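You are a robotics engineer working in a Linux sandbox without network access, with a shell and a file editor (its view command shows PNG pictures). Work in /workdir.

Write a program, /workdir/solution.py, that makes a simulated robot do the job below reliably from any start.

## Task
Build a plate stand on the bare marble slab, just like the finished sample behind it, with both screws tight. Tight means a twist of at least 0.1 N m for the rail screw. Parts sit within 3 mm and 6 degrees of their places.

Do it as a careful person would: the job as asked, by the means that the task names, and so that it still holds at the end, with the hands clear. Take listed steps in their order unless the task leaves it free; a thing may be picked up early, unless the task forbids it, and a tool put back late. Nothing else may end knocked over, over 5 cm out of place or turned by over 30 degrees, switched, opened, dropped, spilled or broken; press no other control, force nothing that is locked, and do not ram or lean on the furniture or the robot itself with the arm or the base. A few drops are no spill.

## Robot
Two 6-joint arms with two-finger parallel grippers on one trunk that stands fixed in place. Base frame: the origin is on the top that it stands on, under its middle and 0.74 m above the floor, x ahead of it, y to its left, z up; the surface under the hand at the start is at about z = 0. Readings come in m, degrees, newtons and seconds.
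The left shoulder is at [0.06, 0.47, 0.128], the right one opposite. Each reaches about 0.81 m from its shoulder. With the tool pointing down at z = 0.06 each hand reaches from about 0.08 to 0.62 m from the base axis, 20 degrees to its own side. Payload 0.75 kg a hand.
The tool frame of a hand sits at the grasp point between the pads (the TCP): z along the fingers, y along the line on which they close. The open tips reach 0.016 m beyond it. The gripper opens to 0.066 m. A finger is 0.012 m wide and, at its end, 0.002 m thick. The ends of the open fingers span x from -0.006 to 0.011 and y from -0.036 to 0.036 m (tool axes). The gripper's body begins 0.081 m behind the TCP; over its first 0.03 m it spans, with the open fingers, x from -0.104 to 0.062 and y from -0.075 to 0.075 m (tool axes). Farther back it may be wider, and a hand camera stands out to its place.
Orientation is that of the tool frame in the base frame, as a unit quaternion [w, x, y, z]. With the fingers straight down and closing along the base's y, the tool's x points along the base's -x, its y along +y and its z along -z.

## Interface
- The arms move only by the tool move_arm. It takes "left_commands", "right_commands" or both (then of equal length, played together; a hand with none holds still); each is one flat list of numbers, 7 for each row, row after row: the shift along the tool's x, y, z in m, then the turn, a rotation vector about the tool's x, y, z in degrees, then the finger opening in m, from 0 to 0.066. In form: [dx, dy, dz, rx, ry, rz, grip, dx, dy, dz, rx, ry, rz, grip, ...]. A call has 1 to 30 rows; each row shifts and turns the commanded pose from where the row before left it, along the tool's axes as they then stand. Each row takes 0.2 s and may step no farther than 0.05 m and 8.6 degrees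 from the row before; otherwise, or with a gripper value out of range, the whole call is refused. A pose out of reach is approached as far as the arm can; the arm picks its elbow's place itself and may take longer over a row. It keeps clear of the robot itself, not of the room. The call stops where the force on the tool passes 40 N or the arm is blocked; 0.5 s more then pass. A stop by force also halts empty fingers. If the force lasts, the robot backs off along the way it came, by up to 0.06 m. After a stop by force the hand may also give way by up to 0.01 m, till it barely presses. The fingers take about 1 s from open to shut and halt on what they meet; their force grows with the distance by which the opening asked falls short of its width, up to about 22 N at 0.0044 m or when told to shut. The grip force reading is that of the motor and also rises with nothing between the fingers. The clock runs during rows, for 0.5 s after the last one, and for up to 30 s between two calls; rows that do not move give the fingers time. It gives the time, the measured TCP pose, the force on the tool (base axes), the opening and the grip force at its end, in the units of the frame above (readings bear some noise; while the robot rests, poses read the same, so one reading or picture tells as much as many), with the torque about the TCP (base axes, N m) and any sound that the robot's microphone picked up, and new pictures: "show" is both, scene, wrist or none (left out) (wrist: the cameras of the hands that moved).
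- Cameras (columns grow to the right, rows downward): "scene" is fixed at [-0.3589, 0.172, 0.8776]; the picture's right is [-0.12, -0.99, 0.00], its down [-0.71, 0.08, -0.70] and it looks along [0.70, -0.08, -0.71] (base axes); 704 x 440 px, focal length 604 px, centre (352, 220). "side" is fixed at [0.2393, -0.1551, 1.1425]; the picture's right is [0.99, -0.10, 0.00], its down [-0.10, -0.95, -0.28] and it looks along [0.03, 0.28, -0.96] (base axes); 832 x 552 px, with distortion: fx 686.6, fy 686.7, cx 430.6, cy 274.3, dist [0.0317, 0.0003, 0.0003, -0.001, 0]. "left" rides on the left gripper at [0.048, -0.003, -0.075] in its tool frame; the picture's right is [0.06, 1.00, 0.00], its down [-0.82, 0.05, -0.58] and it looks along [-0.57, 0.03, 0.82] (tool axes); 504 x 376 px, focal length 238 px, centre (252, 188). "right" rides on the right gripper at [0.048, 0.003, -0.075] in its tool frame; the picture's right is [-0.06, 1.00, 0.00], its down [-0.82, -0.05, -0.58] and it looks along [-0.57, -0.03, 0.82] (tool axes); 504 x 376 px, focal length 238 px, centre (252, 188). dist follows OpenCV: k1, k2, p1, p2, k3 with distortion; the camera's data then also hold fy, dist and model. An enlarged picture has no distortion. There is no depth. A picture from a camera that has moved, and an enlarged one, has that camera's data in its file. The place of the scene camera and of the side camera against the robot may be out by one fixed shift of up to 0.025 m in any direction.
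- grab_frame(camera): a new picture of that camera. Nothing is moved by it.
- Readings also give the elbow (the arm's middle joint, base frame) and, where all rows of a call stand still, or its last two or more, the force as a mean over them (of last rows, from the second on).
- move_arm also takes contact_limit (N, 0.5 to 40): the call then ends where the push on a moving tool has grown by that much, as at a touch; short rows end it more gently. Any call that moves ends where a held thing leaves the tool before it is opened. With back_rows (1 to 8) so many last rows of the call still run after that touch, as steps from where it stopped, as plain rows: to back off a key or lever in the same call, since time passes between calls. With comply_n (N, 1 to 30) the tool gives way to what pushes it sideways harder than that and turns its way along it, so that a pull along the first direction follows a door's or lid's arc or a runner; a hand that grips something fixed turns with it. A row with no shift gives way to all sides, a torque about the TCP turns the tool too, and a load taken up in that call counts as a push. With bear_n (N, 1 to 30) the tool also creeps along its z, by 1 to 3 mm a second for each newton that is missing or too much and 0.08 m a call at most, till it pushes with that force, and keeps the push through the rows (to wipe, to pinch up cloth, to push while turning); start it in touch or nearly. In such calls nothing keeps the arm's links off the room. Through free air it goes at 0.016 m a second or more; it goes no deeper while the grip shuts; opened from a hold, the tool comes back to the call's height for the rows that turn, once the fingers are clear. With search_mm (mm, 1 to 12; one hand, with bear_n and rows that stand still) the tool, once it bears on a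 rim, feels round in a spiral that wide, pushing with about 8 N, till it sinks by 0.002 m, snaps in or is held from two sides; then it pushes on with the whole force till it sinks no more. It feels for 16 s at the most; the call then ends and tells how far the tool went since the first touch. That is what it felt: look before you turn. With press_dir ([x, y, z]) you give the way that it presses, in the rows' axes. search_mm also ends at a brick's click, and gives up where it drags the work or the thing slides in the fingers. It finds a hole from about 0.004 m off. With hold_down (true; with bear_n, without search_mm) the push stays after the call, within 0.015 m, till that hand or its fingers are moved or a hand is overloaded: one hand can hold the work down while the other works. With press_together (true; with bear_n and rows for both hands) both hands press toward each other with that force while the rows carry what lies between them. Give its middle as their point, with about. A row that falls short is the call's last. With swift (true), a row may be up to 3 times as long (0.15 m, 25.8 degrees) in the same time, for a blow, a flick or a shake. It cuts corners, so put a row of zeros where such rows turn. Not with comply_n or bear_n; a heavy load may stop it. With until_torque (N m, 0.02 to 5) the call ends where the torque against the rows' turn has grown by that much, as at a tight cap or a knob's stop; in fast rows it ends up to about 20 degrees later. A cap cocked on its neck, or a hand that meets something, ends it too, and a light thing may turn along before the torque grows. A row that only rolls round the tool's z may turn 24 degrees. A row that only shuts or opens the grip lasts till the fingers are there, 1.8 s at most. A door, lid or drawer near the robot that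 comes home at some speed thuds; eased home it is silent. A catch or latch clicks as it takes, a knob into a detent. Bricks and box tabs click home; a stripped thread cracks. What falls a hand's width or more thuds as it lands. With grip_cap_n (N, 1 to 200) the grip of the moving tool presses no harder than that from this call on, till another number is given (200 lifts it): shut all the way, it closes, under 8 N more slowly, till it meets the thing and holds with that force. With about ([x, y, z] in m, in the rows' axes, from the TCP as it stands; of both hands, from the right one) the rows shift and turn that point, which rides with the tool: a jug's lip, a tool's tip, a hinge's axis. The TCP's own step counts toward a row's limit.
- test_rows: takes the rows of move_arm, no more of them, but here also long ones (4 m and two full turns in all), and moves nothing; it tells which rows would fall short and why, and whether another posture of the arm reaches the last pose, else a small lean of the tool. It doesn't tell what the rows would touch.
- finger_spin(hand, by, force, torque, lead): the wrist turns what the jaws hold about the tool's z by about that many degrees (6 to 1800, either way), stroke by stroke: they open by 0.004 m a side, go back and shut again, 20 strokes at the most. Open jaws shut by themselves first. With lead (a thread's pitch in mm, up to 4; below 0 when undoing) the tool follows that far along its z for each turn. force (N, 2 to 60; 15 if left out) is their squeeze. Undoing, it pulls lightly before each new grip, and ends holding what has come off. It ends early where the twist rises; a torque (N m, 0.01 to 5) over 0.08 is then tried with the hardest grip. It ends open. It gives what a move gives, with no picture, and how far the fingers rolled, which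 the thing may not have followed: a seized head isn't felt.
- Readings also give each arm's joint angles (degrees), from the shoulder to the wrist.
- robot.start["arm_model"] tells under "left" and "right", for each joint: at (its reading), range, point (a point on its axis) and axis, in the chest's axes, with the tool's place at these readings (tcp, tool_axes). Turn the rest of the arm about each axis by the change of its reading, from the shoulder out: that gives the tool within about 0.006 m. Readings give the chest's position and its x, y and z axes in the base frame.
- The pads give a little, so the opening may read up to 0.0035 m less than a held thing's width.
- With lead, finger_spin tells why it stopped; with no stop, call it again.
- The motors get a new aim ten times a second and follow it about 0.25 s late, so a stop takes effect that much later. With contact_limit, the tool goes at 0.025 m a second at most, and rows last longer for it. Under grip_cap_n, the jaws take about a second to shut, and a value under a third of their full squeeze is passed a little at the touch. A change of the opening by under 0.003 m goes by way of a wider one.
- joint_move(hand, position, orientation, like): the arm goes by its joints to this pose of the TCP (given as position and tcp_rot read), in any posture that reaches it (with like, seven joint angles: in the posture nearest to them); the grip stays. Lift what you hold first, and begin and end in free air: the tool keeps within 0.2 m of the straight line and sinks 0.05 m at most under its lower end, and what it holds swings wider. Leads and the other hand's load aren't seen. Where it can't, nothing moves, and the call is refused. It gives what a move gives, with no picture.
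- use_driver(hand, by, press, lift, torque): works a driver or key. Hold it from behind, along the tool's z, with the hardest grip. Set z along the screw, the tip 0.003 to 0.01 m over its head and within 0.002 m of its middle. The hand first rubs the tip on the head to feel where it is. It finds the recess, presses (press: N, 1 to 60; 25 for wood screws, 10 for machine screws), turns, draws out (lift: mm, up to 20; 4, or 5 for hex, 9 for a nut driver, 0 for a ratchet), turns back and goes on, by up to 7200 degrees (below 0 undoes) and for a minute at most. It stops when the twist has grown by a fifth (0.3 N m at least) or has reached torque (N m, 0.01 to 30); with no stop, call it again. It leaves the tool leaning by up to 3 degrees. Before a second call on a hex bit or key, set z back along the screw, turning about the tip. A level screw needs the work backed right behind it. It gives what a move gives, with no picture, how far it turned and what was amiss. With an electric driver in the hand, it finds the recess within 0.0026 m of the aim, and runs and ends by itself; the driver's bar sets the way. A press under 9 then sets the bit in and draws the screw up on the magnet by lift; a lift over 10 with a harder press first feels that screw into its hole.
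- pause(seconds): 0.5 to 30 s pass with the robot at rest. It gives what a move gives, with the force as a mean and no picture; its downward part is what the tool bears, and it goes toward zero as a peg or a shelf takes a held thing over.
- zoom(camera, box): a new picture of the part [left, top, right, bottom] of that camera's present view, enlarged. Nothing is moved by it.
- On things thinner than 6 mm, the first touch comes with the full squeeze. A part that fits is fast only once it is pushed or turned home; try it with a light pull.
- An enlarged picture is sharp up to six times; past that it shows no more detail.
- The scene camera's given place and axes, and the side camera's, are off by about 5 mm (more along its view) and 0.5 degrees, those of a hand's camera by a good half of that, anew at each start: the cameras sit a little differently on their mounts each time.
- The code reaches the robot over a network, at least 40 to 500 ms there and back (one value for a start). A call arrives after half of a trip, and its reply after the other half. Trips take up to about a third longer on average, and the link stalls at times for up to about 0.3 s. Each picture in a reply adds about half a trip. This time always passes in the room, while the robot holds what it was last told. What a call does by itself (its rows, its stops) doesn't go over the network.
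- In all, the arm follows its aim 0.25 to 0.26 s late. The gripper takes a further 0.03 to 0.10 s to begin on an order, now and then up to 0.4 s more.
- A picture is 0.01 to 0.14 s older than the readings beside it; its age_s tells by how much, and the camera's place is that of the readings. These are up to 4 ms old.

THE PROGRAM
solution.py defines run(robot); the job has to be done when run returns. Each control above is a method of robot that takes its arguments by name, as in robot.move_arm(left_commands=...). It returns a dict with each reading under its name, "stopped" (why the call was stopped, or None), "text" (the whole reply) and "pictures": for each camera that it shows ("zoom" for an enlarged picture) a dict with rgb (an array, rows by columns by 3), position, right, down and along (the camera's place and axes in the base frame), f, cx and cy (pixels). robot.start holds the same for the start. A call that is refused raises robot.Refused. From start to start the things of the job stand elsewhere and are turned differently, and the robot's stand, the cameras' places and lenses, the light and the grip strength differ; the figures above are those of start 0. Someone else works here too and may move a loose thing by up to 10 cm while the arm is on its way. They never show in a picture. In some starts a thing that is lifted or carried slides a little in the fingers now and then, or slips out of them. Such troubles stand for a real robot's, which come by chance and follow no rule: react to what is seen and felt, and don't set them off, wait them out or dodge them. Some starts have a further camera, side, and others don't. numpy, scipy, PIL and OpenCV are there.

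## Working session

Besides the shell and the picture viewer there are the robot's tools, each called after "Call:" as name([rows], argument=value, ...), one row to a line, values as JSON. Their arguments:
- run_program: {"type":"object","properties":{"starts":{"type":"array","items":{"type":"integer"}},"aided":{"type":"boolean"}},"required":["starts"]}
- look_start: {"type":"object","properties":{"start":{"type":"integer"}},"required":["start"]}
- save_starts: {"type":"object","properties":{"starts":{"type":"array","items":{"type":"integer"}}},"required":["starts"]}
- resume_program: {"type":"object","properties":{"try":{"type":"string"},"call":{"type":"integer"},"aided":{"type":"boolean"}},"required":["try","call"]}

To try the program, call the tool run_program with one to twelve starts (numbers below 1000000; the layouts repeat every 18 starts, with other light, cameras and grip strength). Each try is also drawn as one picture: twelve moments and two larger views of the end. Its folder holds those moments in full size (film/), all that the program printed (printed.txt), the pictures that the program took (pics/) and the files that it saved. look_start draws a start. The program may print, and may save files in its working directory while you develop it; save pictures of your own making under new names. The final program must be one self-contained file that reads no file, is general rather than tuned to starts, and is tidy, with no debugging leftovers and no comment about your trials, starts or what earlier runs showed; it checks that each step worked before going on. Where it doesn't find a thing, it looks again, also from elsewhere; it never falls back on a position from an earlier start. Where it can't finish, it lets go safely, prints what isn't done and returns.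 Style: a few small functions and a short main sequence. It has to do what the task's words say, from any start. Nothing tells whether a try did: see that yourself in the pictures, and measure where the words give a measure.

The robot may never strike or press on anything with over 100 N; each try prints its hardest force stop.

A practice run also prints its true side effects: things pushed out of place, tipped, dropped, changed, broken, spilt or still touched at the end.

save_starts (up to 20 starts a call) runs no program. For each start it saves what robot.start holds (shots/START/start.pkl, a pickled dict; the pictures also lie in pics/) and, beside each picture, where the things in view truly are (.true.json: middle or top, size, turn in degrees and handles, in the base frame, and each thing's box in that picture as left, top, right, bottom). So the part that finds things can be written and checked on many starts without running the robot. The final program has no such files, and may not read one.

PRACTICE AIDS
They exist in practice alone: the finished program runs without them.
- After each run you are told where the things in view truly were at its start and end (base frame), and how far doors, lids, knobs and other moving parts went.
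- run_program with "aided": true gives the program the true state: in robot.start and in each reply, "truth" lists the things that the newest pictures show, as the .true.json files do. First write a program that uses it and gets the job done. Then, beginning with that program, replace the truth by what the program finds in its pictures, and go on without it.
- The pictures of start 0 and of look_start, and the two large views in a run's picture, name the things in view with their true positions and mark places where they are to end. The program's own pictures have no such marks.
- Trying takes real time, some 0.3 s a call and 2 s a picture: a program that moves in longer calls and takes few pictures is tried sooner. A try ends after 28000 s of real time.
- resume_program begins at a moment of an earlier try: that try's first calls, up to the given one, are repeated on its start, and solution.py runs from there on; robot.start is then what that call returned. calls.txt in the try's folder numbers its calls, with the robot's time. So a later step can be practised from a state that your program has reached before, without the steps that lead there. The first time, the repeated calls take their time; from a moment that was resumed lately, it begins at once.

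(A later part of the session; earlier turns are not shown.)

```bash
cd /workdir && cat src/g_driver.py src/h_job.py
```

```text
# ---------------------------------------------------------------- running the screws down by hand

STROKE = (135, -135)  # the wrist's roll in degrees at the start and at the end of a stroke
HEAD, BESIDE = 0.004, -0.015  # the height of a screw's head, and where the rail is touched beside it
FINGERTIPS, LOOSE_GRIP = np.array([0, 0, TIP]), 0.018


def over(screw, tip, height, roll=STROKE[0], aside=0.0):
    """The pose with a tip at a height over the rail at a screw, and the wrist rolled so many degrees."""
    point = apply(screw.support.pose, (0, RAIL_END + aside, RAIL[2] + height))
    ahead = np.degrees(np.arctan2(*(point - SHOULDER)[1::-1]))
    return tool_pose(point, ahead + roll) @ pose(-tip)


def roll_to(arm, screw, tip, height, roll, push=0.0):
    tools = [over(screw, tip, height, angle) for angle in np.linspace(arm.roll, roll, 30)]
    arm.follow(tools, 3, free=False, push=push, swift=True)


def touch(arm, screw, tip, start, aside=0.0):
    """Lowers a tip from a height till it bears on something; gives its height there."""
    for height in np.arange(start, -0.025, -0.003):
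        tool = over(screw, tip, height, aside=aside)
        arm.move(tool, 0.2, free=False)
        short = arm.miss(tool, tip)[2]
        if short > 0.002:
            return height + short
    raise Trouble("the hand meets nothing at the screw")


def feel_rail(bench, screw, tip):
    """Touches the rail beside a screw with a tip; gives how much farther the tip stands out than was thought."""
    bench.travel(over(screw, tip, 0.025, aside=BESIDE), LOW if bench.held else 0.0)
    refit(bench, screw.support)
    longer = touch(bench.arm, screw, tip, 0.006, BESIDE)
    bench.arm.move(over(screw, tip, longer + 0.018, aside=BESIDE), 0.5, free=False)
    return longer


def twirl(arm, screw, tip, height):
    """One stroke of the fingers. They turn the screw above its thread, and so draw the rail into line."""
    roll_to(arm, screw, tip, height + 0.003, STROKE[0])
    arm.move(over(screw, tip, height), 0.2, free=False)
    arm.fingers(0)
    if arm.opening < screw.width / 2:
        raise Trouble("the fingers missed the head of the screw")
    screw.support.seat = screw.support.home
    roll_to(arm, screw, tip, height, STROKE[1], push=4)
    arm.fingers(LOOSE_GRIP)


def run_down(bench, screw):
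    """Turns a screw in with the fingers, till they feel that its head is nearly down on the rail."""
    arm = bench.arm
    for _ in range(4):
        check(bench, screw.support)
        arm.grip = 0
        tip = FINGERTIPS + (0, 0, feel_rail(bench, screw, FINGERTIPS))
        arm.move(over(screw, tip, 0.017))
        head = touch(arm, screw, tip, 0.009)
        arm.move(over(screw, tip, head + 0.008), 0.5, free=False)
        arm.fingers(LOOSE_GRIP)
        if abs(head - HEAD) < 0.0015:
            screw.home = screw.seat = screw.home @ shift(z=-screw.travel)
            return
        for height in np.arange(head - 0.006, -0.002, -0.00075)[:8]:
            twirl(arm, screw, tip, max(height, -0.001))
        arm.move(over(screw, tip, 0.02, arm.roll), 0.5, free=False)
    raise Trouble("a screw does not go down")


# ---------------------------------------------------------------- the screwdriver

PRESS, TWIST = 10.0, 0.3  # its push in N, and the twist in N m that it gives a screw
SLACK = np.radians(8.5)  # how far askew the pads let it lie
TIP_VIEWS = ((-0.15, 0), (-0.15, 0.04), (-0.125, -0.02), (-0.125, 0.02), (-0.13, 0.08))


def easiest(bench, options):
    """Of some lists of poses for the hand with the screwdriver, each with a cost, the one that is least trouble."""
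    room, body = bench.room(), hand_points(bench.driver.gap)
    cost, tools = min(((cost + strain(room, body, tools[-1], tools), tools) for cost, tools in options),
                      key=lambda option: option[0])
    if cost == np.inf:
        raise Trouble("there is no room to lay the screwdriver down")
    return tools


def resting_place(bench):
    """The pose of the hand that lays the screwdriver as near to where it lay as can be reached with ease."""
    driver, options = bench.driver, []
    grip = inv(driver.centre) @ shift(y=driver.slid) @ driver.grip
    for x, y, angle in product((0, -0.012, -0.024), (0, 0.012, 0.024), range(-20, 21, 4)):
        tool = shift(x, y) @ driver.home @ driver.centre @ turn(2, np.radians(angle)) @ grip
        cost = 10 * ((np.hypot(x, y) / 0.05) ** 2 + (angle / 30) ** 2)
        options.append((cost, [*approach(tool), shift(0.004, -0.004) @ tool, tool]))
    return easiest(bench, options)[-1]


def lay_down(bench, rest):
    arm, driver = bench.arm, bench.driver
    arm.move(shift(z=0.004) @ rest, 0.4, free=False)
    arm.move(rest, 0.2, free=False)
    driver.base = None
    let_go(arm, driver)


def take_driver(bench):
    """Takes up the screwdriver. If it can't be gripped straight where it lies, it is first laid more handily."""
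    driver = bench.driver
    for _ in range(3):
        spin = fetch(bench, driver)
        if abs(spin) < np.radians(6):
            return
        askew = inv(driver.grip) @ turn(2, np.clip(spin, -SLACK, SLACK)) @ driver.grip
        lay_down(bench, resting_place(bench) @ askew)
    raise Trouble("the hand can't get a straight grip on the screwdriver")


def swing_upright(bench):
    """Swings the screwdriver in the fingers till it points along them, with its tip set against a rail."""
    arm, driver = bench.arm, bench.driver
    middle, (x, _, z) = driver.middle, driver.tip - driver.middle
    start, end = np.arctan2(-x, z), middle[0] / driver.hold

    def tool(lean, back=0.0):
        length, level = (np.interp(lean, (start - 0.25, start), ends)
                         for ends in ((driver.hold, np.hypot(x, z)), (0.027, 0.02)))
        place = (RAIL_X[1] - RAIL[0] / 2 - 0.0025 - back - length * np.sin(lean), 0.05, level + length * np.cos(lean))
        return bench.slab.pose @ tool_pose(place, 0) @ pose(-middle)

    bench.travel(tool(start, 0.025), LOW)
    arm.move(tool(start), 0.3, free=False)
    arm.follow([tool(lean) for lean in np.linspace(start, end - 0.015, 12)], 0.3, free=False)
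    driver.point_at(np.array([0, 0, middle[2] + driver.hold]))
    arm.move(shift(z=0.025) @ tool(end, 0.015), 0.3, free=False)


def tip_scores(drawn, cell):
    """How much each place of a map looks like the end of a dark bar that points along x."""
    x, y = kernel_grid(0.01, cell, 0)
    x += 0.0025
    beyond = np.hypot(np.maximum(x, 0), y) - 0.0027
    inside, outside, bar = beyond < -0.0004, abs(beyond - 0.00125) < 0.00075, abs(y) < 0.0022
    pairs = [(outside & side, inside & side) for side in ((x < 0) & (y < 0), (x < 0) & (y > 0), x > 0.7 * abs(y))]
    pairs.append((bar & (abs(x - 0.0055) < 0.0025), bar & (abs(x + 0.001) < 0.0025)))
    steps = [correlate(drawn, light / light.sum() - dark / dark.sum()) for light, dark in pairs]
    return np.pad((np.min(steps, 0) + np.mean(steps, 0))[45:-45, 45:-45], 45)


def find_tip(bench):
    """Finds the tip in the hand: it shows at the same place against two stretches of table in front of the slab."""
    arm, driver, area, cell, maps = bench.arm, bench.driver, (-0.033, -0.033, 0.033, 0.033), 0.00025, []
    for place in TIP_VIEWS:
        bench.travel(within_reach(bench.slab.pose @ tool_pose((*place, 0.05 + driver.tip[2]), -45)), LOW)
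        view = arm.zoom(arm.look(), apply(arm.pose, driver.tip))
        drawn, _ = plan(view, np.log(view.bright + 0.01) - 2 * view.vivid, driver.tip[2], area, cell, arm.pose)
        maps.append(tip_scores(drawn, cell))
        (score, tip), (rival, _) = peaks([np.min(maps[-2:], 0)], [0], area, cell, 2, 0.008)
        if len(maps) > 1 and score > rival + 0.25:
            return driver.point_at(np.r_[tip[:2, 3], driver.tip[2]])
    raise Trouble("the tip of the screwdriver is not seen")


def gauge(bench, screw):
    """Measures where the tip is in the hand: along the line of sight by touch, and across it by eye."""
    driver = bench.driver
    find_tip(bench)
    longer, sight_line = feel_rail(bench, screw, driver.tip), driver.tip - bench.arm.mount[:3, 3]
    driver.point_at(driver.tip + longer * sight_line / sight_line[2])
    if abs(driver.slid) > 0.02:
        raise Trouble("the screwdriver has slid far in the fingers")
    find_tip(bench)


def turn_home(arm, screw, tip, height):
    """One stroke of the screwdriver, and back till its tip is slack; gives the twist that the wrist came to bear."""
    roll, twists = STROKE[0], [0.0]

    def turn_to(angle):
        arm.follow([over(screw, tip, height, angle)], free=False, push=PRESS)
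        twists.append(arm.reply["left_wrist_torque"][2])

    while roll > STROKE[1] and min(twists[-2:]) < TWIST:
        turn_to(roll)
        roll -= 5
    borne = min(twists[-2:])
    for angle in range(roll + 10, min(roll + 70, STROKE[0]), 5):
        if twists[-1] > 0.06:
            turn_to(angle)
    return borne


def drive(bench, screw):
    """Turns a screw with the screwdriver till it is tight, measuring the tip anew for each stroke."""
    arm = bench.arm
    for count in range(10):
        gauge(bench, screw)
        tip = apply(spiral(count, 0.0005), bench.driver.tip)
        bench.travel(over(screw, tip, HEAD + 0.015), LOW)
        refit(bench, screw.support)
        arm.hover(over(screw, tip, HEAD + 0.003), tip)
        height = touch(arm, screw, tip, HEAD - 0.004)
        twist = turn_home(arm, screw, tip, height) if height > 0.0005 else 0.0
        screw.tight = twist >= TWIST
        arm.move(over(screw, tip, 0.015, arm.roll), 0.4, free=False)
        if screw.tight:
            print(f"A screw is tight, with a twist of {twist:.2f} N m.")
            return
    raise Trouble("a screw does not come tight")


def put_back(bench):
    """Swings the screwdriver back, by lowering it about its tip, and lays it down."""
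    driver, rest = bench.driver, resting_place(bench)
    lying, length, slope = (rest @ inv(driver.grip))[:3, :3], driver.hold + driver.slid, np.arcsin(driver.axis[2, 2])
    arc = [pose(lying @ [0, np.cos(angle) - np.cos(slope), np.sin(angle) - np.sin(slope)] * length) @ rest
           for angle in np.linspace(np.arcsin(-driver.grip[2, 2]) + 0.05, slope + 0.015, 12)]
    arc = easiest(bench, [(100 * y, [shift(y=y) @ tool for tool in arc]) for y in np.arange(0, 0.15, 0.01)])
    bench.travel(arc[0], LOW)
    bench.arm.follow(arc, 0.3, free=False)
    lay_down(bench, rest)


def tighten(bench):
    """Tightens the screws with the screwdriver, and puts it back."""
    driver = bench.driver
    take_driver(bench)
    swing_upright(bench)
    for screw in bench.screws:
        if not screw.tight:
            drive(bench, screw)
    put_back(bench)
    survey(bench, [driver])
    off = to_vector(inv(driver.home @ driver.centre) @ driver.pose @ driver.centre)
    if norm(off[:3]) > 0.047 or norm(off[3:]) > np.radians(28):
        raise Trouble("the screwdriver is not back in its place")


# ---------------------------------------------------------------- the job

PARKED = tool_pose((0.31, 0.4, 0.27), -90)


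def put_down(bench):
    """Puts what the hand holds back where it was taken."""
    arm, part = bench.arm, bench.held
    if part is bench.driver:
        return put_back(bench)
    bench.travel(shift(z=0.025) @ part.taken_at, LOW)
    arm.move(part.taken_at, 0.2, free=False)
    part.base, part.seat = part.origin
    let_go(arm, part)


def back_off(bench):
    """Gets the hand into free air after something went wrong. A thing from the table goes back, for a fresh grip."""
    arm, part = bench.arm, bench.held
    with suppress(Trouble):
        arm.fingers(arm.grip)
    if part and arm.opening < part.width / 2:
        part.base, part.seat = part.origin
    if not bench.held:
        arm.fingers(min(OPEN, max(arm.opening + 0.012, LOOSE_GRIP)))
    arm.move(within_reach(shift(z=0.03) @ arm.pose), 0.4, free=False)
    arm.anchor()
    if bench.held and part.origin[0] is TABLE:
        put_down(bench)


def attempt(step, bench, *parts):
    """Does a step, and goes back over it if it did not work."""
    for count in range(6):
        try:
            if count:
                back_off(bench)
            if bench.slab.lost:
                bench.slab.seat, bench.slab.lost = levelled(find_slab(bench).pose), False
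            return step(bench, *parts)
        except (Trouble, bench.arm.robot.Refused) as trouble:
            print("That did not work:", trouble)
    raise Trouble("giving up")


def set_aside(bench):
    """Lets go safely, and draws the hand clear."""
    back_off(bench)
    if bench.held:
        put_down(bench)
    bench.travel(PARKED, HIGH)


def build(bench):
    park_right_arm(bench.arm.robot)
    study_slab(bench)
    survey(bench, [bench.beaker, *bench.rails, bench.block])
    for part in (bench.beaker, *bench.rails):
        attempt(mount, bench, part)
    for screw in bench.screws:
        attempt(mount, bench, screw)
        attempt(run_down, bench, screw)
    attempt(tighten, bench)
    for peg in bench.pegs:
        attempt(mount, bench, peg)
    bench.travel(PARKED, HIGH)


def run(robot):
    bench = Bench(Arm(robot))
    try:
        build(bench)
    except (Trouble, robot.Refused) as trouble:
        undone = [f"placing a {part.name}" for part in bench.parts if not part.placed]
        undone += ["tightening a screw" for screw in bench.screws if not screw.tight]
        print(f"Stopped ({trouble}). Not done:", ", ".join(undone))
        with suppress(Trouble, robot.Refused):
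            set_aside(bench)
```

```bash
cd /workdir && cat src/b_vision.py src/d_motion.py
```

```text
# ---------------------------------------------------------------- pictures

# How what lies outside an edge differs from the inside: in brightness, in red over blue, in strength of colour.
LIGHT, WARM, VIVID = np.eye(3)
DARK, COLD, OTHER = -LIGHT, -WARM, np.zeros(3)
AREA, CELL = (-0.08, -0.2, 0.7, 0.68), 0.002
FINGER_HULL = np.array([(x, y, z) for xs, ys, z in (((-0.002, 0.011), (-0.0005, 0.003), 0.016),
                                                   ((0.022,), (0.001, 0.09), -0.042),
                                                   ((-0.025,), (0.001, 0.09), -0.07)) for x in xs for y in ys])


class View:
    """A picture of the hand's camera: its brightness, warmth and colour, and what the fingers leave clear."""

    def __init__(self, arm, picture):
        self.arm, self.q, self.f = arm, arm.q, picture["f"]
        self.centre = np.array([picture["cx"], picture["cy"]]) - 0.5
        light = cv2.GaussianBlur((np.float32(picture["rgb"]) / 255) ** 2.2, (0, 0), 0.7)
        self.bright, self.warm = light.mean(2), light[..., 0] - light[..., 2]
        self.vivid = self.warm / (self.bright + 0.01)
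        self.clear = cv2.erode(np.ones(self.bright.shape, np.uint8), np.ones((5, 5)), borderValue=0)
        finger = FINGER_HULL + [0, arm.opening / 2, 0]
        self.clear = self.without(apply(arm.pose, finger * [1, side, 1]) for side in (-1, 1)).clear

    def without(self, bodies):
        """The same view, with all blanked out that these bodies of points may hide."""
        view, hidden = copy(self), np.zeros_like(self.clear)
        for points in (apply(inv(self.camera), body) for body in bodies):
            if (points[:, 2] > 0).any():
                cv2.fillConvexPoly(hidden, cv2.convexHull(np.int32(self.pixels(points))), 1)
        view.clear = self.clear & (1 - cv2.dilate(hidden, np.ones((5, 5))))
        return view

    @property
    def camera(self):
        return self.arm.tool_at(self.q) @ self.arm.mount

    def pixels(self, points):
        return points[..., :2] / np.maximum(points[..., 2:], 0.002) * self.f + self.centre


def edge(points, along, outward, outside):
    """Edge samples: place, direction, outward direction, and how the outside differs from the inside."""
    return np.hstack([np.broadcast_to(part, (len(points), np.shape(part)[-1]))
                      for part in (points, along, outward, outside)])


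def line(start, end, outward, outside, step=0.004):
    way = np.subtract(end, start)
    count = max(2, int(norm(way) / step))
    return edge(start + (np.arange(count)[:, None] + 0.5) / count * way, way / norm(way), outward, outside)


def circle(centre, radius, outside, count=16):
    angle = np.arange(count) * 2 * np.pi / count
    outward = np.c_[np.cos(angle), np.sin(angle), 0 * angle]
    return edge(centre + radius * outward, np.cross([0, 0, 1], outward), outward, outside)


def facing(edges, eye, sign=1):
    """The samples on the side toward the eye, or with sign -1 away from it."""
    sight = eye - edges[:, :3]
    return edges[sign * (sight * edges[:, 6:9]).sum(1) > 0]


def rectangle(size, z, outside):
    a, b = size[0] / 2, size[1] / 2
    return np.vstack([line((-a, s * b, z), (a, s * b, z), (0, s, 0), outside) for s in (-1, 1)]
                     + [line((s * a, -b, z), (s * a, b, z), (s, 0, 0), outside) for s in (-1, 1)])


def cylinder(eye, radius, low, high, outside, bevel=0.0, step=0.003):
    """The outline of an upright cylinder, as the eye sees it."""
    angle = np.arctan2(eye[1], eye[0]) + np.array([-1, 1]) * np.arccos(min(radius / norm(eye[:2]), 1))
    sides = [line(radius * n + (0, 0, low + bevel), radius * n + (0, 0, high - bevel), n, outside, step)
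             for n in np.c_[np.cos(angle), np.sin(angle), [0, 0]]]
    count = max(24, int(6 * radius / step))
    ends = [facing(circle((0, 0, z), radius - bevel / 4, outside, count), eye, sign * np.sign(eye[2] - z))
            for z, sign in ((low + 0.4 * bevel, 1), (high - 0.4 * bevel, -1))]
    return np.vstack(sides + ends)


def lathed(eye, profile, low, high, outside, step=0.002):
    """The outline, between two heights, of an upright body with a profile (heights, radii), as the eye sees it."""
    z = np.repeat(np.arange(low + step / 2, high, step), 2)
    radius, above_it, below_it = (np.interp(z + offset, *profile) for offset in (0, step / 2, -step / 2))
    slope = (above_it - below_it) / step
    cosine = (radius + slope * (eye[2] - z)) / norm(eye[:2])
    angle = np.arctan2(eye[1], eye[0]) + np.arccos(np.clip(cosine, -1, 1)) * (-1) ** np.arange(len(z))
    points = np.c_[radius * np.cos(angle), radius * np.sin(angle), z]
    outward = np.c_[np.cos(angle), np.sin(angle), -slope]
    along = np.cross(outward, eye - points)
    return edge(points, along / norm(along, axis=1, keepdims=True), outward, outside)[abs(cosine) < 1]


def unhidden(edges, eye, profile):
    """The samples that a lathed body doesn't hide itself."""
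    rays = edges[:, None, :3] + np.linspace(0.01, 0.8, 60)[:, None] * (eye - edges[:, None, :3])
    depth = np.interp(rays[..., 2], *profile, left=0, right=0) - norm(rays[..., :2], axis=2)
    return edges[depth.max(1) < 0.0002]


def moved(model, place):
    """An edge model that stands at a place in another frame."""
    def edges(eye):
        samples = model(apply(inv(place), eye))
        return edge(apply(place, samples[:, :3]), samples[:, 3:6] @ place[:3, :3].T,
                    samples[:, 6:9] @ place[:3, :3].T, samples[:, 9:])
    return edges


def above(model, place, z):
    """What is left of an edge model that stands at a place, above the level z there."""
    def edges(eye):
        samples = model(eye)
        return samples[apply(place, samples[:, :3])[:, 2] > z + 0.001]
    return edges


def find_edges(view, placed, edges, reach):
    """Looks for each edge sample across its direction, within reach pixels."""
    at = view.pixels(apply(placed, edges[:, :3]))
    along, outward = (view.pixels(apply(placed, edges[:, :3] + 1e-4 * edges[:, k:k + 3])) - at for k in (3, 6))
    normal = along[:, ::-1] * [1, -1] / (norm(along, axis=1, keepdims=True) + 1e-9)
    normal *= np.sign((normal * outward).sum(1, keepdims=True))
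    offsets = np.arange(-reach - 1, reach + 1.01, 0.5)
    probes = (at[:, None] + offsets[:, None] * normal[:, None]).transpose(2, 0, 1)[::-1]
    clear = map_coordinates(view.clear, probes, order=0) > 0
    levels = np.array([map_coordinates(channel, probes, order=1) for channel in (view.bright, view.warm, view.vivid)])
    levels[:2] /= levels[0].mean(1, keepdims=True) + 0.01
    steps = (levels[..., 2:] - levels[..., :-2]) * (clear[:, 2:] & clear[:, :-2])
    slope = np.where(edges[:, 9:].any(1, keepdims=True), (edges.T[9:, :, None] * steps).sum(0), norm(steps[:2], axis=0))
    best = np.argmax(slope[:, 1:-1] * np.exp(-0.5 * (offsets[2:-2] / reach) ** 2), axis=1) + 1
    before, peak, after = (slope[np.arange(len(best)), best + k] for k in (-1, 0, 1))
    visible = clear[:, len(offsets) // 2]
    found = visible & (peak > 0.06) & (peak >= np.maximum(before, after)) & (before * after != 0)
    offset = offsets[best + 1] + 0.25 * (before - after) / np.minimum(before - 2 * peak + after, -1e-9)
    return visible, found, at + offset[:, None] * normal, normal


class Fit:
    """The pose of an edge model in a view, fitted from a guess that is good to spread (m and radians)."""

    def __init__(self, view, model, guess, spread, reaches=(8, 5, 3, 2, 2)):
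        origin, prior = inv(view.camera) @ guess, np.diag(1 / np.square([*spread, 0.2]))
        self.view, self.placed, glare = view, origin, 0.0
        for reach in reaches:
            edges = model(inv(self.placed)[:3, 3])
            visible, found, seen, normal = find_edges(view, self.placed, edges, reach)
            points, side, seen, normal = edges[found, :3], np.sign(edges[found, 9:].sum(1)), seen[found], normal[found]
            for scale in np.maximum(reach / np.array([2, 4, 6]), 0.4):
                local = apply(self.placed, points)
                error = ((view.pixels(local) - seen) * normal).sum(1) + glare * side
                pull = np.c_[normal, -(normal * local[:, :2]).sum(1) / local[:, 2]] * view.f / local[:, 2:]
                pull = pull @ self.placed[:3, :3]
                slopes = np.c_[pull, np.cross(points, pull), side]
                weight = 0.5 / (scale * (1 + (error / scale) ** 2)) ** 2
                stiffness = slopes.T @ (slopes * weight[:, None]) + prior
                push = slopes.T @ (weight * error) + prior @ [*to_vector(inv(origin) @ self.placed), glare]
                step = -np.linalg.solve(stiffness, push)
                self.placed, glare = self.placed @ from_vector(step[:6]), glare + step[6]
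        self.doubt = inv(stiffness)[:6, :6]
        self.count, self.visible = (abs(error) < 1).sum(), visible.sum()
        self.share = self.count / max(self.visible, 1)

    @property
    def pose(self):
        return self.view.camera @ self.placed


def best_of(fits):
    """Which of some fits is the best; the first is the one expected, and has the benefit of the doubt."""
    return np.argmax([fit.count * fit.share * (1.15 if fit is fits[0] else 1) for fit in fits])


def plan(view, channel, z, area, cell, frame=np.eye(4)):
    """A picture redrawn as a map of the level z over area (x0, y0, x1, y1), and where that map is valid."""
    to_camera = inv(view.camera) @ frame @ np.array([[cell, 0, area[0]], [0, cell, area[1]], [0, 0, z], [0, 0, 1]])
    lens = np.array([[view.f, 0, view.centre[0]], [0, view.f, view.centre[1]], [0, 0, 1]])
    size = tuple(int(round((area[k + 2] - area[k]) / cell)) for k in (0, 1))
    drawn, valid = (cv2.warpPerspective(np.float32(layer), lens @ to_camera[:3], size,
                                        flags=cv2.INTER_LINEAR | cv2.WARP_INVERSE_MAP)
                    for layer in (channel, view.clear))
    return drawn, np.float32(valid > 0.99)


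def correlate(image, kernel):
    return cv2.filter2D(image, -1, np.float32(kernel), borderType=cv2.BORDER_CONSTANT)


def kernel_grid(radius, cell, yaw):
    """The coordinates, in the frame of a part turned by yaw, of the cells round it."""
    y, x = np.mgrid[-int(radius / cell):int(radius / cell) + 1, -int(radius / cell):int(radius / cell) + 1] * cell
    return x * np.cos(yaw) + y * np.sin(yaw), y * np.cos(yaw) - x * np.sin(yaw)


def patch_mean(drawn, valid, patch):
    """At each place of a map, its mean under a patch, and the share of the patch that is valid."""
    cover = correlate(valid, patch / patch.sum())
    return correlate(drawn * valid, patch / patch.sum()) / np.maximum(cover, 0.3), cover


def peaks(scores, yaws, area, cell, count, apart):
    """The best places in a stack of score maps, one map for each yaw: (score, pose)."""
    best, which, found = np.max(scores, 0), np.argmax(scores, 0), []
    for _ in range(count):
        j, i = np.unravel_index(np.argmax(best), best.shape)
        found.append((best[j, i], on_table(area[0] + i * cell, area[1] + j * cell, yaws[which[j, i]])))
        cv2.circle(best, (int(i), int(j)), int(apart / cell), -9, -1)
    return found


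def spot_map(views, z, radius, outside):
    """How much each place on the level z looks like a disc that differs so from what is round it."""
    x, y = kernel_grid(radius + 0.006, CELL, 0)
    distance, sector = np.hypot(x, y), np.round(np.arctan2(y, x) / (np.pi / 4)) % 4
    around = abs(distance - radius - 0.003) < 0.0025
    patches = [distance < radius - 0.0005] + [around & (sector == k) for k in range(4)]
    total, weights = 0, 0.05
    for view in views:
        channel = outside[0] * np.log(view.bright + 0.01) + outside[2] * view.vivid
        drawn, valid = plan(view, channel, z, AREA, CELL)
        means, seen = np.moveaxis([patch_mean(drawn, valid, patch) for patch in patches], 1, 0)
        weight = np.clip(2 * seen.min(0) - 0.8, 0, 1)
        contrast = 0.75 * means[1:].min(0) + 0.25 * means[1:].mean(0) - means[0]
        total, weights = total + weight * np.tanh(2 * contrast), weights + weight
    return np.float32(total / weights)


def spot(views, marks, yaws, count=6):
    """Likely poses of a thing that shows as discs: (x, y, z, radius, outside)."""
    marks = [(*mark[:4], tuple(mark[4])) for mark in marks]
    maps = {kind: spot_map(views, *kind) for kind in {mark[2:] for mark in marks}}
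    scores = []
    for yaw in yaws:
        steps = apply(turn(2, yaw), [(*mark[:2], 0) for mark in marks])[:, :2] / CELL
        layers = [cv2.warpAffine(maps[mark[2:]], np.c_[np.eye(2), -step], maps[mark[2:]].shape[::-1])
                  for mark, step in zip(marks, steps)]
        scores.append(np.mean(layers, 0) - 0.5 * np.std(layers, 0))
    return peaks(scores, yaws, AREA, CELL, count, 0.012)


# ---------------------------------------------------------------- moving among the things

FINGER_SECTIONS = np.array([(-0.081, -0.03, 0.025, 0.043), (-0.04, -0.015, 0.02, 0.026), (-0.02, -0.008, 0.014, 0.016),
                            (0, -0.006, 0.011, 0.007), (TIP, -0.006, 0.011, 0.003)])
HAND_BODY = np.vstack([cloud((x0, -y, z0), (x1, y, z1), 0.012) for x0, x1, y, z0, z1 in (
    (-0.035, 0.025, 0.076, -0.11, -0.075), (0.02, 0.066, 0.016, -0.098, -0.066), (-0.105, 0, 0.028, -0.15, -0.081),
    (-0.035, 0.035, 0.04, -0.2, -0.11))])
ROBOT_BODY = np.vstack([post(0.05, 0.06), post(0.022, 0.17), post(0.1, 0.02) + SHOULDER * (1, 1, 0),
                        post(0.06, 0.1) + SHOULDER * (1, 1, 0)])
BEHIND_SLAB = np.vstack([cloud((x, -0.1, 0), (0.4, y, z), 0.01) for x, y, z in (
    (0.243, 0.22, 0.02), (0.265, 0.22, 0.04), (0.272, 0.22, 0.09), (0.29, 0.22, 0.13))]
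    + [cloud((0.255, 0.22, 0), (0.4, 0.38, 0.06), 0.01)])
HIGH, LOW, NEAR_BY = 0.135, 0.065, 0.05


def hand_points(opening):
    levels = np.linspace(-0.081, TIP, 17)
    sections = zip(*(np.interp(levels, FINGER_SECTIONS[:, 0], column) for column in FINGER_SECTIONS.T))
    finger = np.array([(x, opening / 2 + y, z) for z, x0, x1, thick in sections
                       for x in np.linspace(x0, x1, 5) for y in np.linspace(0, thick, 3)])
    return np.vstack([finger, finger * (1, -1, 1), HAND_BODY])


def clearance(room, body, tools):
    """The least distance between a body that rides on the tool and the room, up to 2 cm."""
    points = np.vstack([apply(tool, body) for tool in tools])
    gap = room.query(points[points[:, 2] < 0.15], distance_upper_bound=0.02)[0].min(initial=0.02)
    return gap if points[:, 2].min() > 0 else 0.0


def reachable(tool):
    q = inverse(tool)
    return q is not None and q[2] > np.radians(34)


def within_reach(tool):
    """A pose, drawn toward the shoulder or away from it as far as is needed to reach it."""
    way = (SHOULDER - tool[:3, 3]) * [1, 1, 0]
    for part in sorted(np.arange(-0.6, 0.6, 0.01), key=abs):
        if reachable(pose(part * way) @ tool):
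            return pose(part * way) @ tool
    raise Trouble("a pose is out of reach")


def strain(room, body, tool, others):
    """How awkward a pose is to work at, with the other poses that go with it; infinite if it can't be done."""
    tools = [tool, *others]
    if not all(map(reachable, tools)):
        return np.inf
    q, gap = np.array([inverse(each) for each in tools]), clearance(room, body, tools)
    if gap < 0.0025 or abs(q - q[0]).max() > 1.2:
        return np.inf
    margin = np.minimum(q - JOINT_LOW, JOINT_HIGH - q).min()
    return (q[0, 3] / 0.8) ** 2 + (q[0, 5] / 2) ** 2 + 0.1 / (margin + 0.02) + (0.012 / gap) ** 2


def raised(tool, body, level):
    lack = level - apply(tool, body)[:, 2].min()
    return within_reach(shift(z=lack) @ tool) if lack > 0 else tool


def backed_off(tool, level):
    """A pose, drawn back along the fingers till their tips are at a level, and no less than NEAR_BY."""
    return tool @ shift(z=min(-NEAR_BY, TIP + (level - tool[2, 3]) / tool[2, 2]))


class Bench:
    """The things on the table, and the arm among them."""

    def __init__(self, arm):
        self.arm, self.slab, self.block = arm, Slab(), Block()
        self.beaker = Beaker(self.slab, shift(0, RING_Y, SLAB[2]))
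        self.rails = [Rail(self.slab, shift(x, RAIL_Y, SLAB[2])) for x in RAIL_X[::-1]]
        self.driver, self.screws, self.pegs = Driver(None, None), [], []
        for rail, length, x in zip(self.rails, (0.105, 0.065), (0.024, -0.024)):
            self.screws.append(self.block.stock(Screw(rail, shift(0, RAIL_END, -0.002)), x, -0.112))
            self.pegs += [self.block.stock(Peg(rail, shift(0, y, 0.005), length), x, 0.036 * (2 - k))
                          for k, y in enumerate(PEG_HOLES)]
        self.parts = [self.beaker, *self.rails, *self.screws, *self.pegs]

    @property
    def held(self):
        return next((part for part in (*self.parts, self.driver) if part.base is self.arm), None)

    def room(self, without=None):
        things = [thing for thing in (self.slab, self.block, self.driver, *self.parts)
                  if thing is not without and thing.root.base is TABLE]
        behind = [apply(self.slab.pose, BEHIND_SLAB)] if self.slab.base else []
        return cKDTree(np.vstack([ROBOT_BODY, *behind, *(apply(thing.pose, thing.points) for thing in things)]))

    def travel(self, tool, lowest=0.0):
        """Goes up, across and down to a pose, no higher than is needed to pass over everything."""
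        arm, part, room = self.arm, self.held, self.room()
        body = (np.vstack([hand_points(part.width), apply(part.seat, part.points)]) if part
                else hand_points(max(arm.grip, arm.opening)))
        ways = []
        for level in np.arange(lowest, 0.19, 0.012):
            ends = [raised(end, body, level) for end in (arm.pose, tool)]
            path = [raised(step, body, level) for step in arm.sweep(*ends)]
            ways.append((min(clearance(room, body, path), 0.011), -level, path))
            if ways[-1][0] > 0.01:
                break
        path = max(ways, key=lambda way: way[:2])[2]
        for leg in (straight(arm.pose, path[0]), path, straight(path[-1], tool)):
            if norm(to_vector(inv(arm.pose) @ leg[-1]) / np.repeat([0.003, 0.02], 3)) > 1:
                arm.follow(leg)
```

```bash
cd /workdir && cat src/e_survey.py; cat tmp/dev.py; cat tmp/pics.py; cat tmp/e20.py; ls; ls tries | tail -30
```

```text
# ---------------------------------------------------------------- calibrating on the slab, and finding the parts

LOOSE = np.repeat([0.03, 0.1], 3)
FLAT = np.array([0.006, 0.006, 0.001, 0.005, 0.005, 0.05])
NEAR = np.array([0.002, 0.002, 0.001, 0.005, 0.005, 0.015])
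SLAB_VIEWS = ((-90, 0, 0), (-75, 25, 0), (-60, 5, 22), (-50, 10, -25), (0, 0, 0), (20, 0, -20),
              (-125, 15, 10), (-165, 0, 15))
OVERVIEWS = [[tool_pose((x, y, 0.27), yaw) for y in ys] for x, yaw, ys in (
    (0.31, -90, (0.1, 0.25, 0.4, 0.55)), (0.22, -60, (0.15, 0.25, 0.35)), (0.42, -100, (0.2, 0.35, 0.5, 0.65)))]
BEHIND_VIEWS = [[tool_pose((x, y, z), yaw, 10) for y in (0.18, 0.06)] for x, z, yaw in (
    (0.15, 0.17, -90), (0.08, 0.2, -50))]


def spot_slab(view):
    """Places where a view shows a pale, unwarm oblong of the slab's size."""
    area, cell, yaws = (-0.1, -0.45, 0.75, 0.45), 0.005, np.radians(np.arange(-40, 41, 4))
    drawn, valid = plan(view, 0.3 * np.log(view.bright + 0.01) - abs(view.vivid), SLAB[2], area, cell)
    scores = []
    for yaw in yaws:
        x, y = kernel_grid(0.2, cell, yaw)
        beyond = np.maximum(abs(x) - SLAB[0] / 2, abs(y) - SLAB[1] / 2)
        inside, cover = patch_mean(drawn, valid, beyond < 0)
        outside, _ = patch_mean(drawn, valid, (beyond > 0) & (beyond < 0.025))
        scores.append((inside - outside) * np.clip(cover / 0.7, 0, 1))
    return [place for _, place in peaks(scores, yaws, area, cell, 2, 0.12)]


def find_slab(bench):
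    for place, yaw in (((0.3, 0.17, 0.26), -90), ((0.24, 0.14, 0.26), -60), ((0.36, 0.2, 0.26), -110)):
        bench.travel(tool_pose(place, yaw), HIGH)
        view = bench.arm.look()
        fits = [Fit(view, bench.slab.edges, guess, LOOSE, (16, 16, 10, 6, 4, 2, 2)) for guess in spot_slab(view)]
        fits = [fit for fit in fits if fit.share > 0.55 and fit.count > 100 and fit.pose[0, 3] < 0.52]
        if fits:
            return min(fits, key=lambda fit: fit.pose[0, 3])
    raise Trouble("the slab was not found")


def calibrate(arm, fits, nominal):
    """Finds the joint offsets, camera mount and lean of the stand that bring all sightings of the slab to agree."""
    spread = np.r_[[0.01] * 2, [0.06] * 3, [0.003] * 3, [0.005] * 3, 0.004, 0.01, 0.01, 1, 1, 1]
    floor = np.diag(np.repeat([1.5e-4, 5e-4], 3) ** 2)
    weights = [np.linalg.cholesky(inv(fit.doubt + floor)).T for fit in fits]

    def errors(x):
        arm.offsets, arm.mount = np.r_[0, x[:5]], nominal @ from_vector(x[5:11])
        arm.stand = pose(SHOULDER) @ from_vector([0, 0, *x[11:14], 0]) @ pose(-SHOULDER)
        back = inv(on_table(*x[14:]))
        return np.concatenate([w @ to_vector(back @ fit.pose) for w, fit in zip(weights, fits)] + [x / spread])

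    start = np.r_[np.zeros(14), fits[-1].pose[:2, 3], heading(fits[-1].pose)]
    result = least_squares(errors, start, x_scale=np.minimum(spread, 0.03), max_nfev=6)
    result = least_squares(errors, result.x, x_scale=np.minimum(spread, 0.03), loss="cauchy", f_scale=2, max_nfev=6)
    misfit = np.sqrt(np.mean(errors(result.x) ** 2))
    return on_table(*result.x[14:]), misfit


def study_slab(bench):
    """Looks at the bare slab from many sides and calibrates the arm on it."""
    arm, nominal = bench.arm, bench.arm.mount
    for _ in range(3):
        fits = [find_slab(bench)]
        slab, misfit = calibrate(arm, fits, nominal)
        for yaw, pitch, roll in SLAB_VIEWS:
            away = shift(0.08 * abs(np.sin(np.radians(yaw))), 0, -0.19)
            bench.travel(within_reach(slab @ tool_pose((0, 0.02, 0.02), yaw, pitch, roll) @ away), HIGH)
            fit = Fit(arm.look(), bench.slab.edges, slab, LOOSE, (16, 10, 6, 4, 2, 2))
            if fit.share > 0.6:
                fits.append(fit)
                slab, misfit = calibrate(arm, fits, nominal)
        if len(fits) >= len(SLAB_VIEWS) - 1 and misfit < 1.5:
            return bench.slab.settle(TABLE, slab)
    raise Trouble("the views of the slab do not agree")


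def levelled(place):
    return on_table(*place[:2, 3], heading(place))


def refit(bench, thing, spread=NEAR, shifts=()):
    """Takes a picture, and corrects from it the place of a thing, with all that it stands on."""
    root, view = thing.root, bench.arm.look()
    others = [part for part in (*bench.parts, bench.driver)
              if part is not thing and part.root.base and (part.root is not thing or thing is bench.slab)]
    clear = view.without(apply(part.pose, part.points) for part in others)
    guess = levelled(root.seat) @ inv(root.seat) @ thing.pose
    fits = [Fit(clear, thing.edges, guess @ step, spread) for step in (np.eye(4), *shifts)]
    fit = fits[best_of(fits)]
    if fit.share > 0.3 and fit.count > 25:
        root.seat = fit.pose @ inv(thing.pose) @ root.seat
    elif fit.share <= 0.3 and fit.visible > 40:
        root.lose()
        raise Trouble(f"the {thing.name} is not where it was")
    return view


def is_free(bench, place, thing):
    """Whether a place is neither the sample's nor that of another thing of the same kind."""
    x, y, _ = apply(inv(bench.slab.pose), place[:3, 3])
    twins = [part for part in bench.parts if part.name == thing.name and part.root.base is TABLE]
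    return not (x > 0.24 and y < 0.22) and all(abs(apply(inv(twin.pose), place[:3, 3])[:2] / (0.02, 0.2)).max() > 1
                                               for twin in twins)


def survey(bench, things):
    """Finds things on the table, looking from one row of places and then from others."""
    behind = [[bench.slab.pose @ tool for tool in tools] for tools in BEHIND_VIEWS]
    for tools in behind + OVERVIEWS if bench.driver in things else OVERVIEWS + behind:
        views = []
        for tool in tools:
            bench.arm.grip = OPEN
            bench.travel(within_reach(tool), HIGH)
            views.append(bench.arm.look())
        for thing in (thing for thing in things if not thing.base):
            for score, guess in spot(views, thing.marks, thing.yaws, 8):
                fit = max((Fit(view, thing.edges, guess, FLAT, (4, 3, 2, 2)) for view in views), key=lambda f: f.count)
                if score > thing.sure and fit.share > 0.4 and is_free(bench, guess, thing):
                    thing.settle(TABLE, levelled(fit.pose))
                    break
        if all(thing.base for thing in things):
            return
    raise Trouble("not found: " + ", ".join(thing.name for thing in things if not thing.base))




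# ======== development tracing
import pickle, time, traceback
np.set_printoptions(suppress=True, linewidth=220, precision=1)
DEV = SimpleNamespace(calls=0, log=[], fits=[], states={}, trace=open('trace.txt', 'w'), truth=[], bench=None, stats=[], tag='', taps=0, first=0, stack=[])
def T(*a): print(DEV.calls, *a, file=DEV.trace, flush=True)
def mm(v): return (np.array(v) * 1000).round(1)
def vec(M): e = to_vector(M); return np.r_[e[:3] * 1000, np.degrees(e[3:])].round(1)
class Spy:
    def __init__(s, robot):
        s.r = robot; s.start = robot.start; s.Refused = robot.Refused; DEV.truth = robot.start.get('truth', [])
    def __getattr__(s, name):
        def call(**k):
            try: r = getattr(s.r, name)(**k)
            except Exception as e:
                T('REFUSED', name, e); raise
            DEV.calls += 1
            if r.get('truth'): DEV.truth = r['truth']
            DEV.log.append((name, k, {a: b for a, b in r.items() if a != 'pictures'}))
            extra = [l for l in r['text'].split('\n') if not l.startswith(('clock', 'left_', 'right_', 'chest', 'left joints allow', 'every row'))]
            if extra: T('   !', name, ' / '.join(extra)[:260], 'F', r.get('left_ft_force'))
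            return r
        return call
def nearest(part):
    c = [t for t in DEV.truth if part.name in t['name'].split()[-1]]
    if not c or not DEV.bench.slab.base or part.root.base is None: return ''
    p = apply(DEV.W, part.pose[:3, 3]); t = min(c, key=lambda t: norm(np.array(t['centre'][:2]) - p[:2]))
    return 'true %s z%s tilt %s yaw %s' % (mm(t['centre'][:2]), mm(t['foot_top_z']), t['tilt'], t['yaw'])
def save_state(b):
    things = [b.slab, b.block, *b.parts, b.driver]; a = b.arm
    code = lambda base: None if base is None else 'T' if base is TABLE else 'A' if base is a else things.index(base)
    DEV.states[DEV.calls] = dict(arm={k: np.array(getattr(a, k)).tolist() for k in ('offsets', 'mount', 'stand', 'trim', 'aim', 'grip')}, W=DEV.W.tolist(),
                                 things=[(code(t.base), None if t.seat is None else t.seat.tolist(), {k: (v.tolist() if isinstance(v, np.ndarray) else v) for k, v in vars(t).items() if k in ('placed', 'tight', 'home', 'grip', 'pulled', 'taken_at')}) for t in things])
def wrap(name, before=None, after=None, owner=None):
    f = getattr(owner, name) if owner else globals()[name]
    def g(*a, **k):
        if before: before(*a, **k)
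        DEV.stack.append(name)
        try: r = f(*a, **k)
        except Trouble as e:
            if not hasattr(e, 'told'): e.told = 1; T('TROUBLE in', name, ':', e); DEV.stats.append('!%d' % DEV.calls)
            raise
        finally: DEV.stack.pop()
        if after: after(r, *a, **k)
        return r
    setattr(owner, name, g) if owner else globals().__setitem__(name, g)
def fit_done(r, fit, view, model, guess, *a, **k):
    DEV.fits.append(dict(call=view.call, where='/'.join(DEV.stack[-2:]), edges=np.float32(model(inv(fit.placed)[:3, 3])), clear=np.packbits(view.clear) if 'refit' in DEV.stack[-1:] else None, placed=fit.placed, count=fit.count, share=fit.share, guess=inv(view.camera) @ guess))
    DEV.last = fit
def view_made(r, view, arm, picture): view.call = DEV.calls; DEV.log[-1][2]['view'] = dict(camera=view.camera, f=view.f, centre=view.centre, mount=arm.mount, opening=arm.opening, q=arm.q)
def slab_known(r, b):
    DEV.bench = b; a = b.arm; DEV.W = np.eye(4); T('calibrated', np.degrees(a.offsets), vec(b.slab.pose), 'misfit %.2f n %d' % DEV.misfit)
def surveyed(r, b, things):
    T('survey', *['%s %s' % (t.name, vec(t.pose)[[0, 1, 5]]) for t in things])
    c = [t for t in DEV.truth if t['name'] == 'rail screw']
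    if len(things) > 1 and c: DEV.W = shift(*(0.35, 0) if np.mean([t['centre'][0] for t in c]) > 0.15 else (0.25, 0.05 * (c[0]['centre'][1] > 0.14))) @ inv(b.slab.pose)
def mounting(b, part): DEV.bench = b; save_state(b); DEV.taps = 0; T('=== mount', part.name, b.parts.index(part))
def moved_arm(r, arm, tool, *a, **k):
    p = DEV.bench and DEV.bench.held
    if p and 'lower' in DEV.stack[-2:]:
        H = inv(p.support.pose @ p.home); T('     to' if DEV.stack[-1] == 'lower' else '     hv', mm(apply(H @ tool @ p.seat, p.foot) - p.foot), 'at', mm(apply(H @ p.pose, p.foot) - p.foot), 'F', arm.reply['left_ft_force'], 'op', mm(arm.opening))
def lowered(r, arm, part, target): DEV.taps += 1; T('   lower', r, mm(part.height))
def refitted(r, b, thing, *a):
    f = DEV.best[0]
    T('   refit', thing.name, '#%d' % DEV.best[1], f['count'], '%.2f' % f['share'], vec(inv(f['guess']) @ f['placed']))
def inspecting(part, view): DEV.seat = part.seat
def inspected(r, part, view):
    f = DEV.best[0]
    T('   in hand', r, '#%d' % DEV.best[1], f['count'], '%.2f' % f['share'], vec(inv(DEV.seat) @ part.seat), mm(part.seat[:3, 3]), nearest(part))
def sighted(r, part, view, *a): T('   sight', part.name, DEV.last.count, '%.2f' % DEV.last.share, vec(inv(part.home) @ part.seat if part.base is part.support else part.seat), nearest(part))
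def chosen(r, b, part): T('   grip', [k for k, G in enumerate(part.grips) if G is r[1]], 'spin %.0f' % np.degrees(r[0]), 'q', np.degrees(inverse(part.pose @ turn(2, r[0]) @ r[1])))
wrap('__init__', after=fit_done, owner=Fit); wrap('__init__', after=view_made, owner=View)
wrap('calibrate', after=lambda r, arm, fits, n: setattr(DEV, 'misfit', (r[1], len(fits))))
wrap('study_slab', after=slab_known); wrap('survey', after=surveyed)
wrap('mount', mounting, lambda r, b, p: DEV.stats.append(p.name[0] + str(DEV.taps)))
wrap('lower', after=lowered); wrap('refit', after=refitted); wrap('inspect', inspecting, inspected); wrap('sight', after=sighted); wrap('move', after=moved_arm, owner=Arm); wrap('check')
wrap('choose_grip', after=chosen)
wrap('locate')
wrap('fetch', after=lambda r, b, p: T('   holding op', mm(b.arm.opening), b.arm.reply['left_gripper_force']))
def tipped(r, b): T('   tip', mm(b.driver.tip), nearest(b.driver))
def followed(r, arm, tools, *a, **k):
    if k.get('push', 0) > 5 or (len(a) > 2 and a[2] > 5): T('     push tip', mm(arm.miss(tools[-1], DEV.bench.driver.tip)), 'z', mm(apply(arm.pose, DEV.bench.driver.tip)[2]), 'q5 %.0f' % np.degrees(arm.q[5]), 'Mz', arm.reply['left_wrist_torque'][2], 'op', mm(arm.opening))
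    if k.get('push') == 4: T('     twirled', mm(arm.miss(tools[-1], FINGERTIPS)), 'q5 %.0f' % np.degrees(arm.q[5]), 'Mz', arm.reply['left_wrist_torque'][2], 'Fz', arm.reply['left_ft_force'][2], 'op', mm(arm.opening))
def step_of(name):
    def before(b, *a): DEV.bench = b; save_state(b); T('===', name)
    return before
def peaked(r, *a):
    if DEV.stack[-1:] == ['find_tip']: T('   tip scores', ['%.2f' % s for s, p in r])
wrap('touch', after=lambda r, arm, s, tip, h, aside=0: T('   touch', mm(r), 'aside', mm(aside), 'miss', mm(arm.miss(over(s, tip, r, aside=aside), tip)), nearest(s))); wrap('turn_home', after=lambda *a: DEV.stats.append('+')); wrap('twirl', after=lambda *a: setattr(DEV, 'taps', DEV.taps + 1)); wrap('resting_place', after=lambda r, b: T('   rest', vec(inv(b.driver.home @ b.driver.centre) @ r @ inv(b.driver.grip) @ b.driver.centre), 'slid', mm(b.driver.slid))); wrap('gauge', after=lambda r, b, s: T('   gauged', mm(b.driver.tip))); wrap('peaks', after=peaked); wrap('find_tip', after=tipped); wrap('follow', after=followed, owner=Arm)
wrap('run_down', lambda b, s: (step_of('run_down')(b), setattr(DEV, 'taps', 0)), lambda r, b, s: DEV.stats.append('w%d' % DEV.taps))
for name in ('take_driver', 'swing_upright', 'put_back', 'pull_block'): wrap(name, step_of(name))
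wrap('drive', step_of('drive'), lambda r, b, s: DEV.stats.append('T'))
wrap('hover', owner=Arm); wrap('best_of', after=lambda r, fits: setattr(DEV, 'best', (DEV.fits[r - len(fits)], r))); wrap('insert'); wrap('back_off')
real_run = run
def resumed(robot):
    global ST; ST = STS[min(STS, key=lambda c: abs(c - robot.start['clock']))]
    arm = Arm.__new__(Arm); arm.robot, arm.anchored = robot, True
    for k, v in ST['arm'].items(): setattr(arm, k, np.array(v) if k != 'grip' else v)
    arm.take(robot.start); b = Bench(arm); things = [b.slab, b.block, *b.parts, b.driver]; DEV.W = np.array(ST['W']); DEV.bench = b
    for t, (base, seat, placed) in zip(things, ST['things']):
        t.base = None if base is None else TABLE if base == 'T' else arm if base == 'A' else things[base]
        t.seat = None if seat is None else np.array(seat); [setattr(t, k, np.array(v) if isinstance(v, list) else v) for k, v in (placed if isinstance(placed, dict) else {'placed': placed}).items()]
    return b
def run(robot):
    t0 = time.time(); robot = Spy(robot)
    try: experiment(robot) if 'experiment' in globals() else real_run(robot)
    except Exception: T(traceback.format_exc()); print(traceback.format_exc()[-150:])
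    print(' '.join(DEV.stats), '| %d calls %.0f s' % (DEV.calls, time.time() - t0))
    pickle.dump(dict(log=DEV.log, fits=DEV.fits, states=DEV.states), open('log.pkl', 'wb'))
import sys,glob,cv2,numpy as np
exec('def sheet'+open('/workdir/tmp/off.py').read().split('def sheet')[1].split('def commands')[0])
run=glob.glob('/workdir/runs/'+sys.argv[1]+'*')[0]; ims=[]
for a in sys.argv[4:]:
    f=glob.glob(f'{run}/pics/{int(a):03d}_*.png')[0]; im=cv2.imread(f); k=float(sys.argv[3]); im=cv2.resize(im,None,fx=k,fy=k,interpolation=cv2.INTER_AREA)
    cv2.putText(im,a,(4,16),0,.6,(0,255,255),2); ims.append(im)
sheet(ims,int(sys.argv[2]))
real_insert = insert
def insert(bench, part):
    global spiral
    if getattr(part, 'tried', 0): return real_insert(bench, part)
    part.tried = 1; keep = spiral
    def off(count, step):
        if count == 5: raise Trouble('forced')
        return shift(0.003 * (part.name == 'rail'), -0.003)
    spiral = off
    try: real_insert(bench, part)
    finally: spiral = keep
def experiment(robot):
    bench = Bench(Arm(robot))
    park_right_arm(bench.arm.robot)
    study_slab(bench)
    survey(bench, [bench.beaker, *bench.rails, bench.block])
    for part in (bench.beaker, *bench.rails):
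        attempt(mount, bench, part)
    bench.travel(PARKED, HIGH)
__pycache__
old
pics
runs
shots
solution.py
src
start0
tmpls: cannot access 'tries': No such file or directory
```

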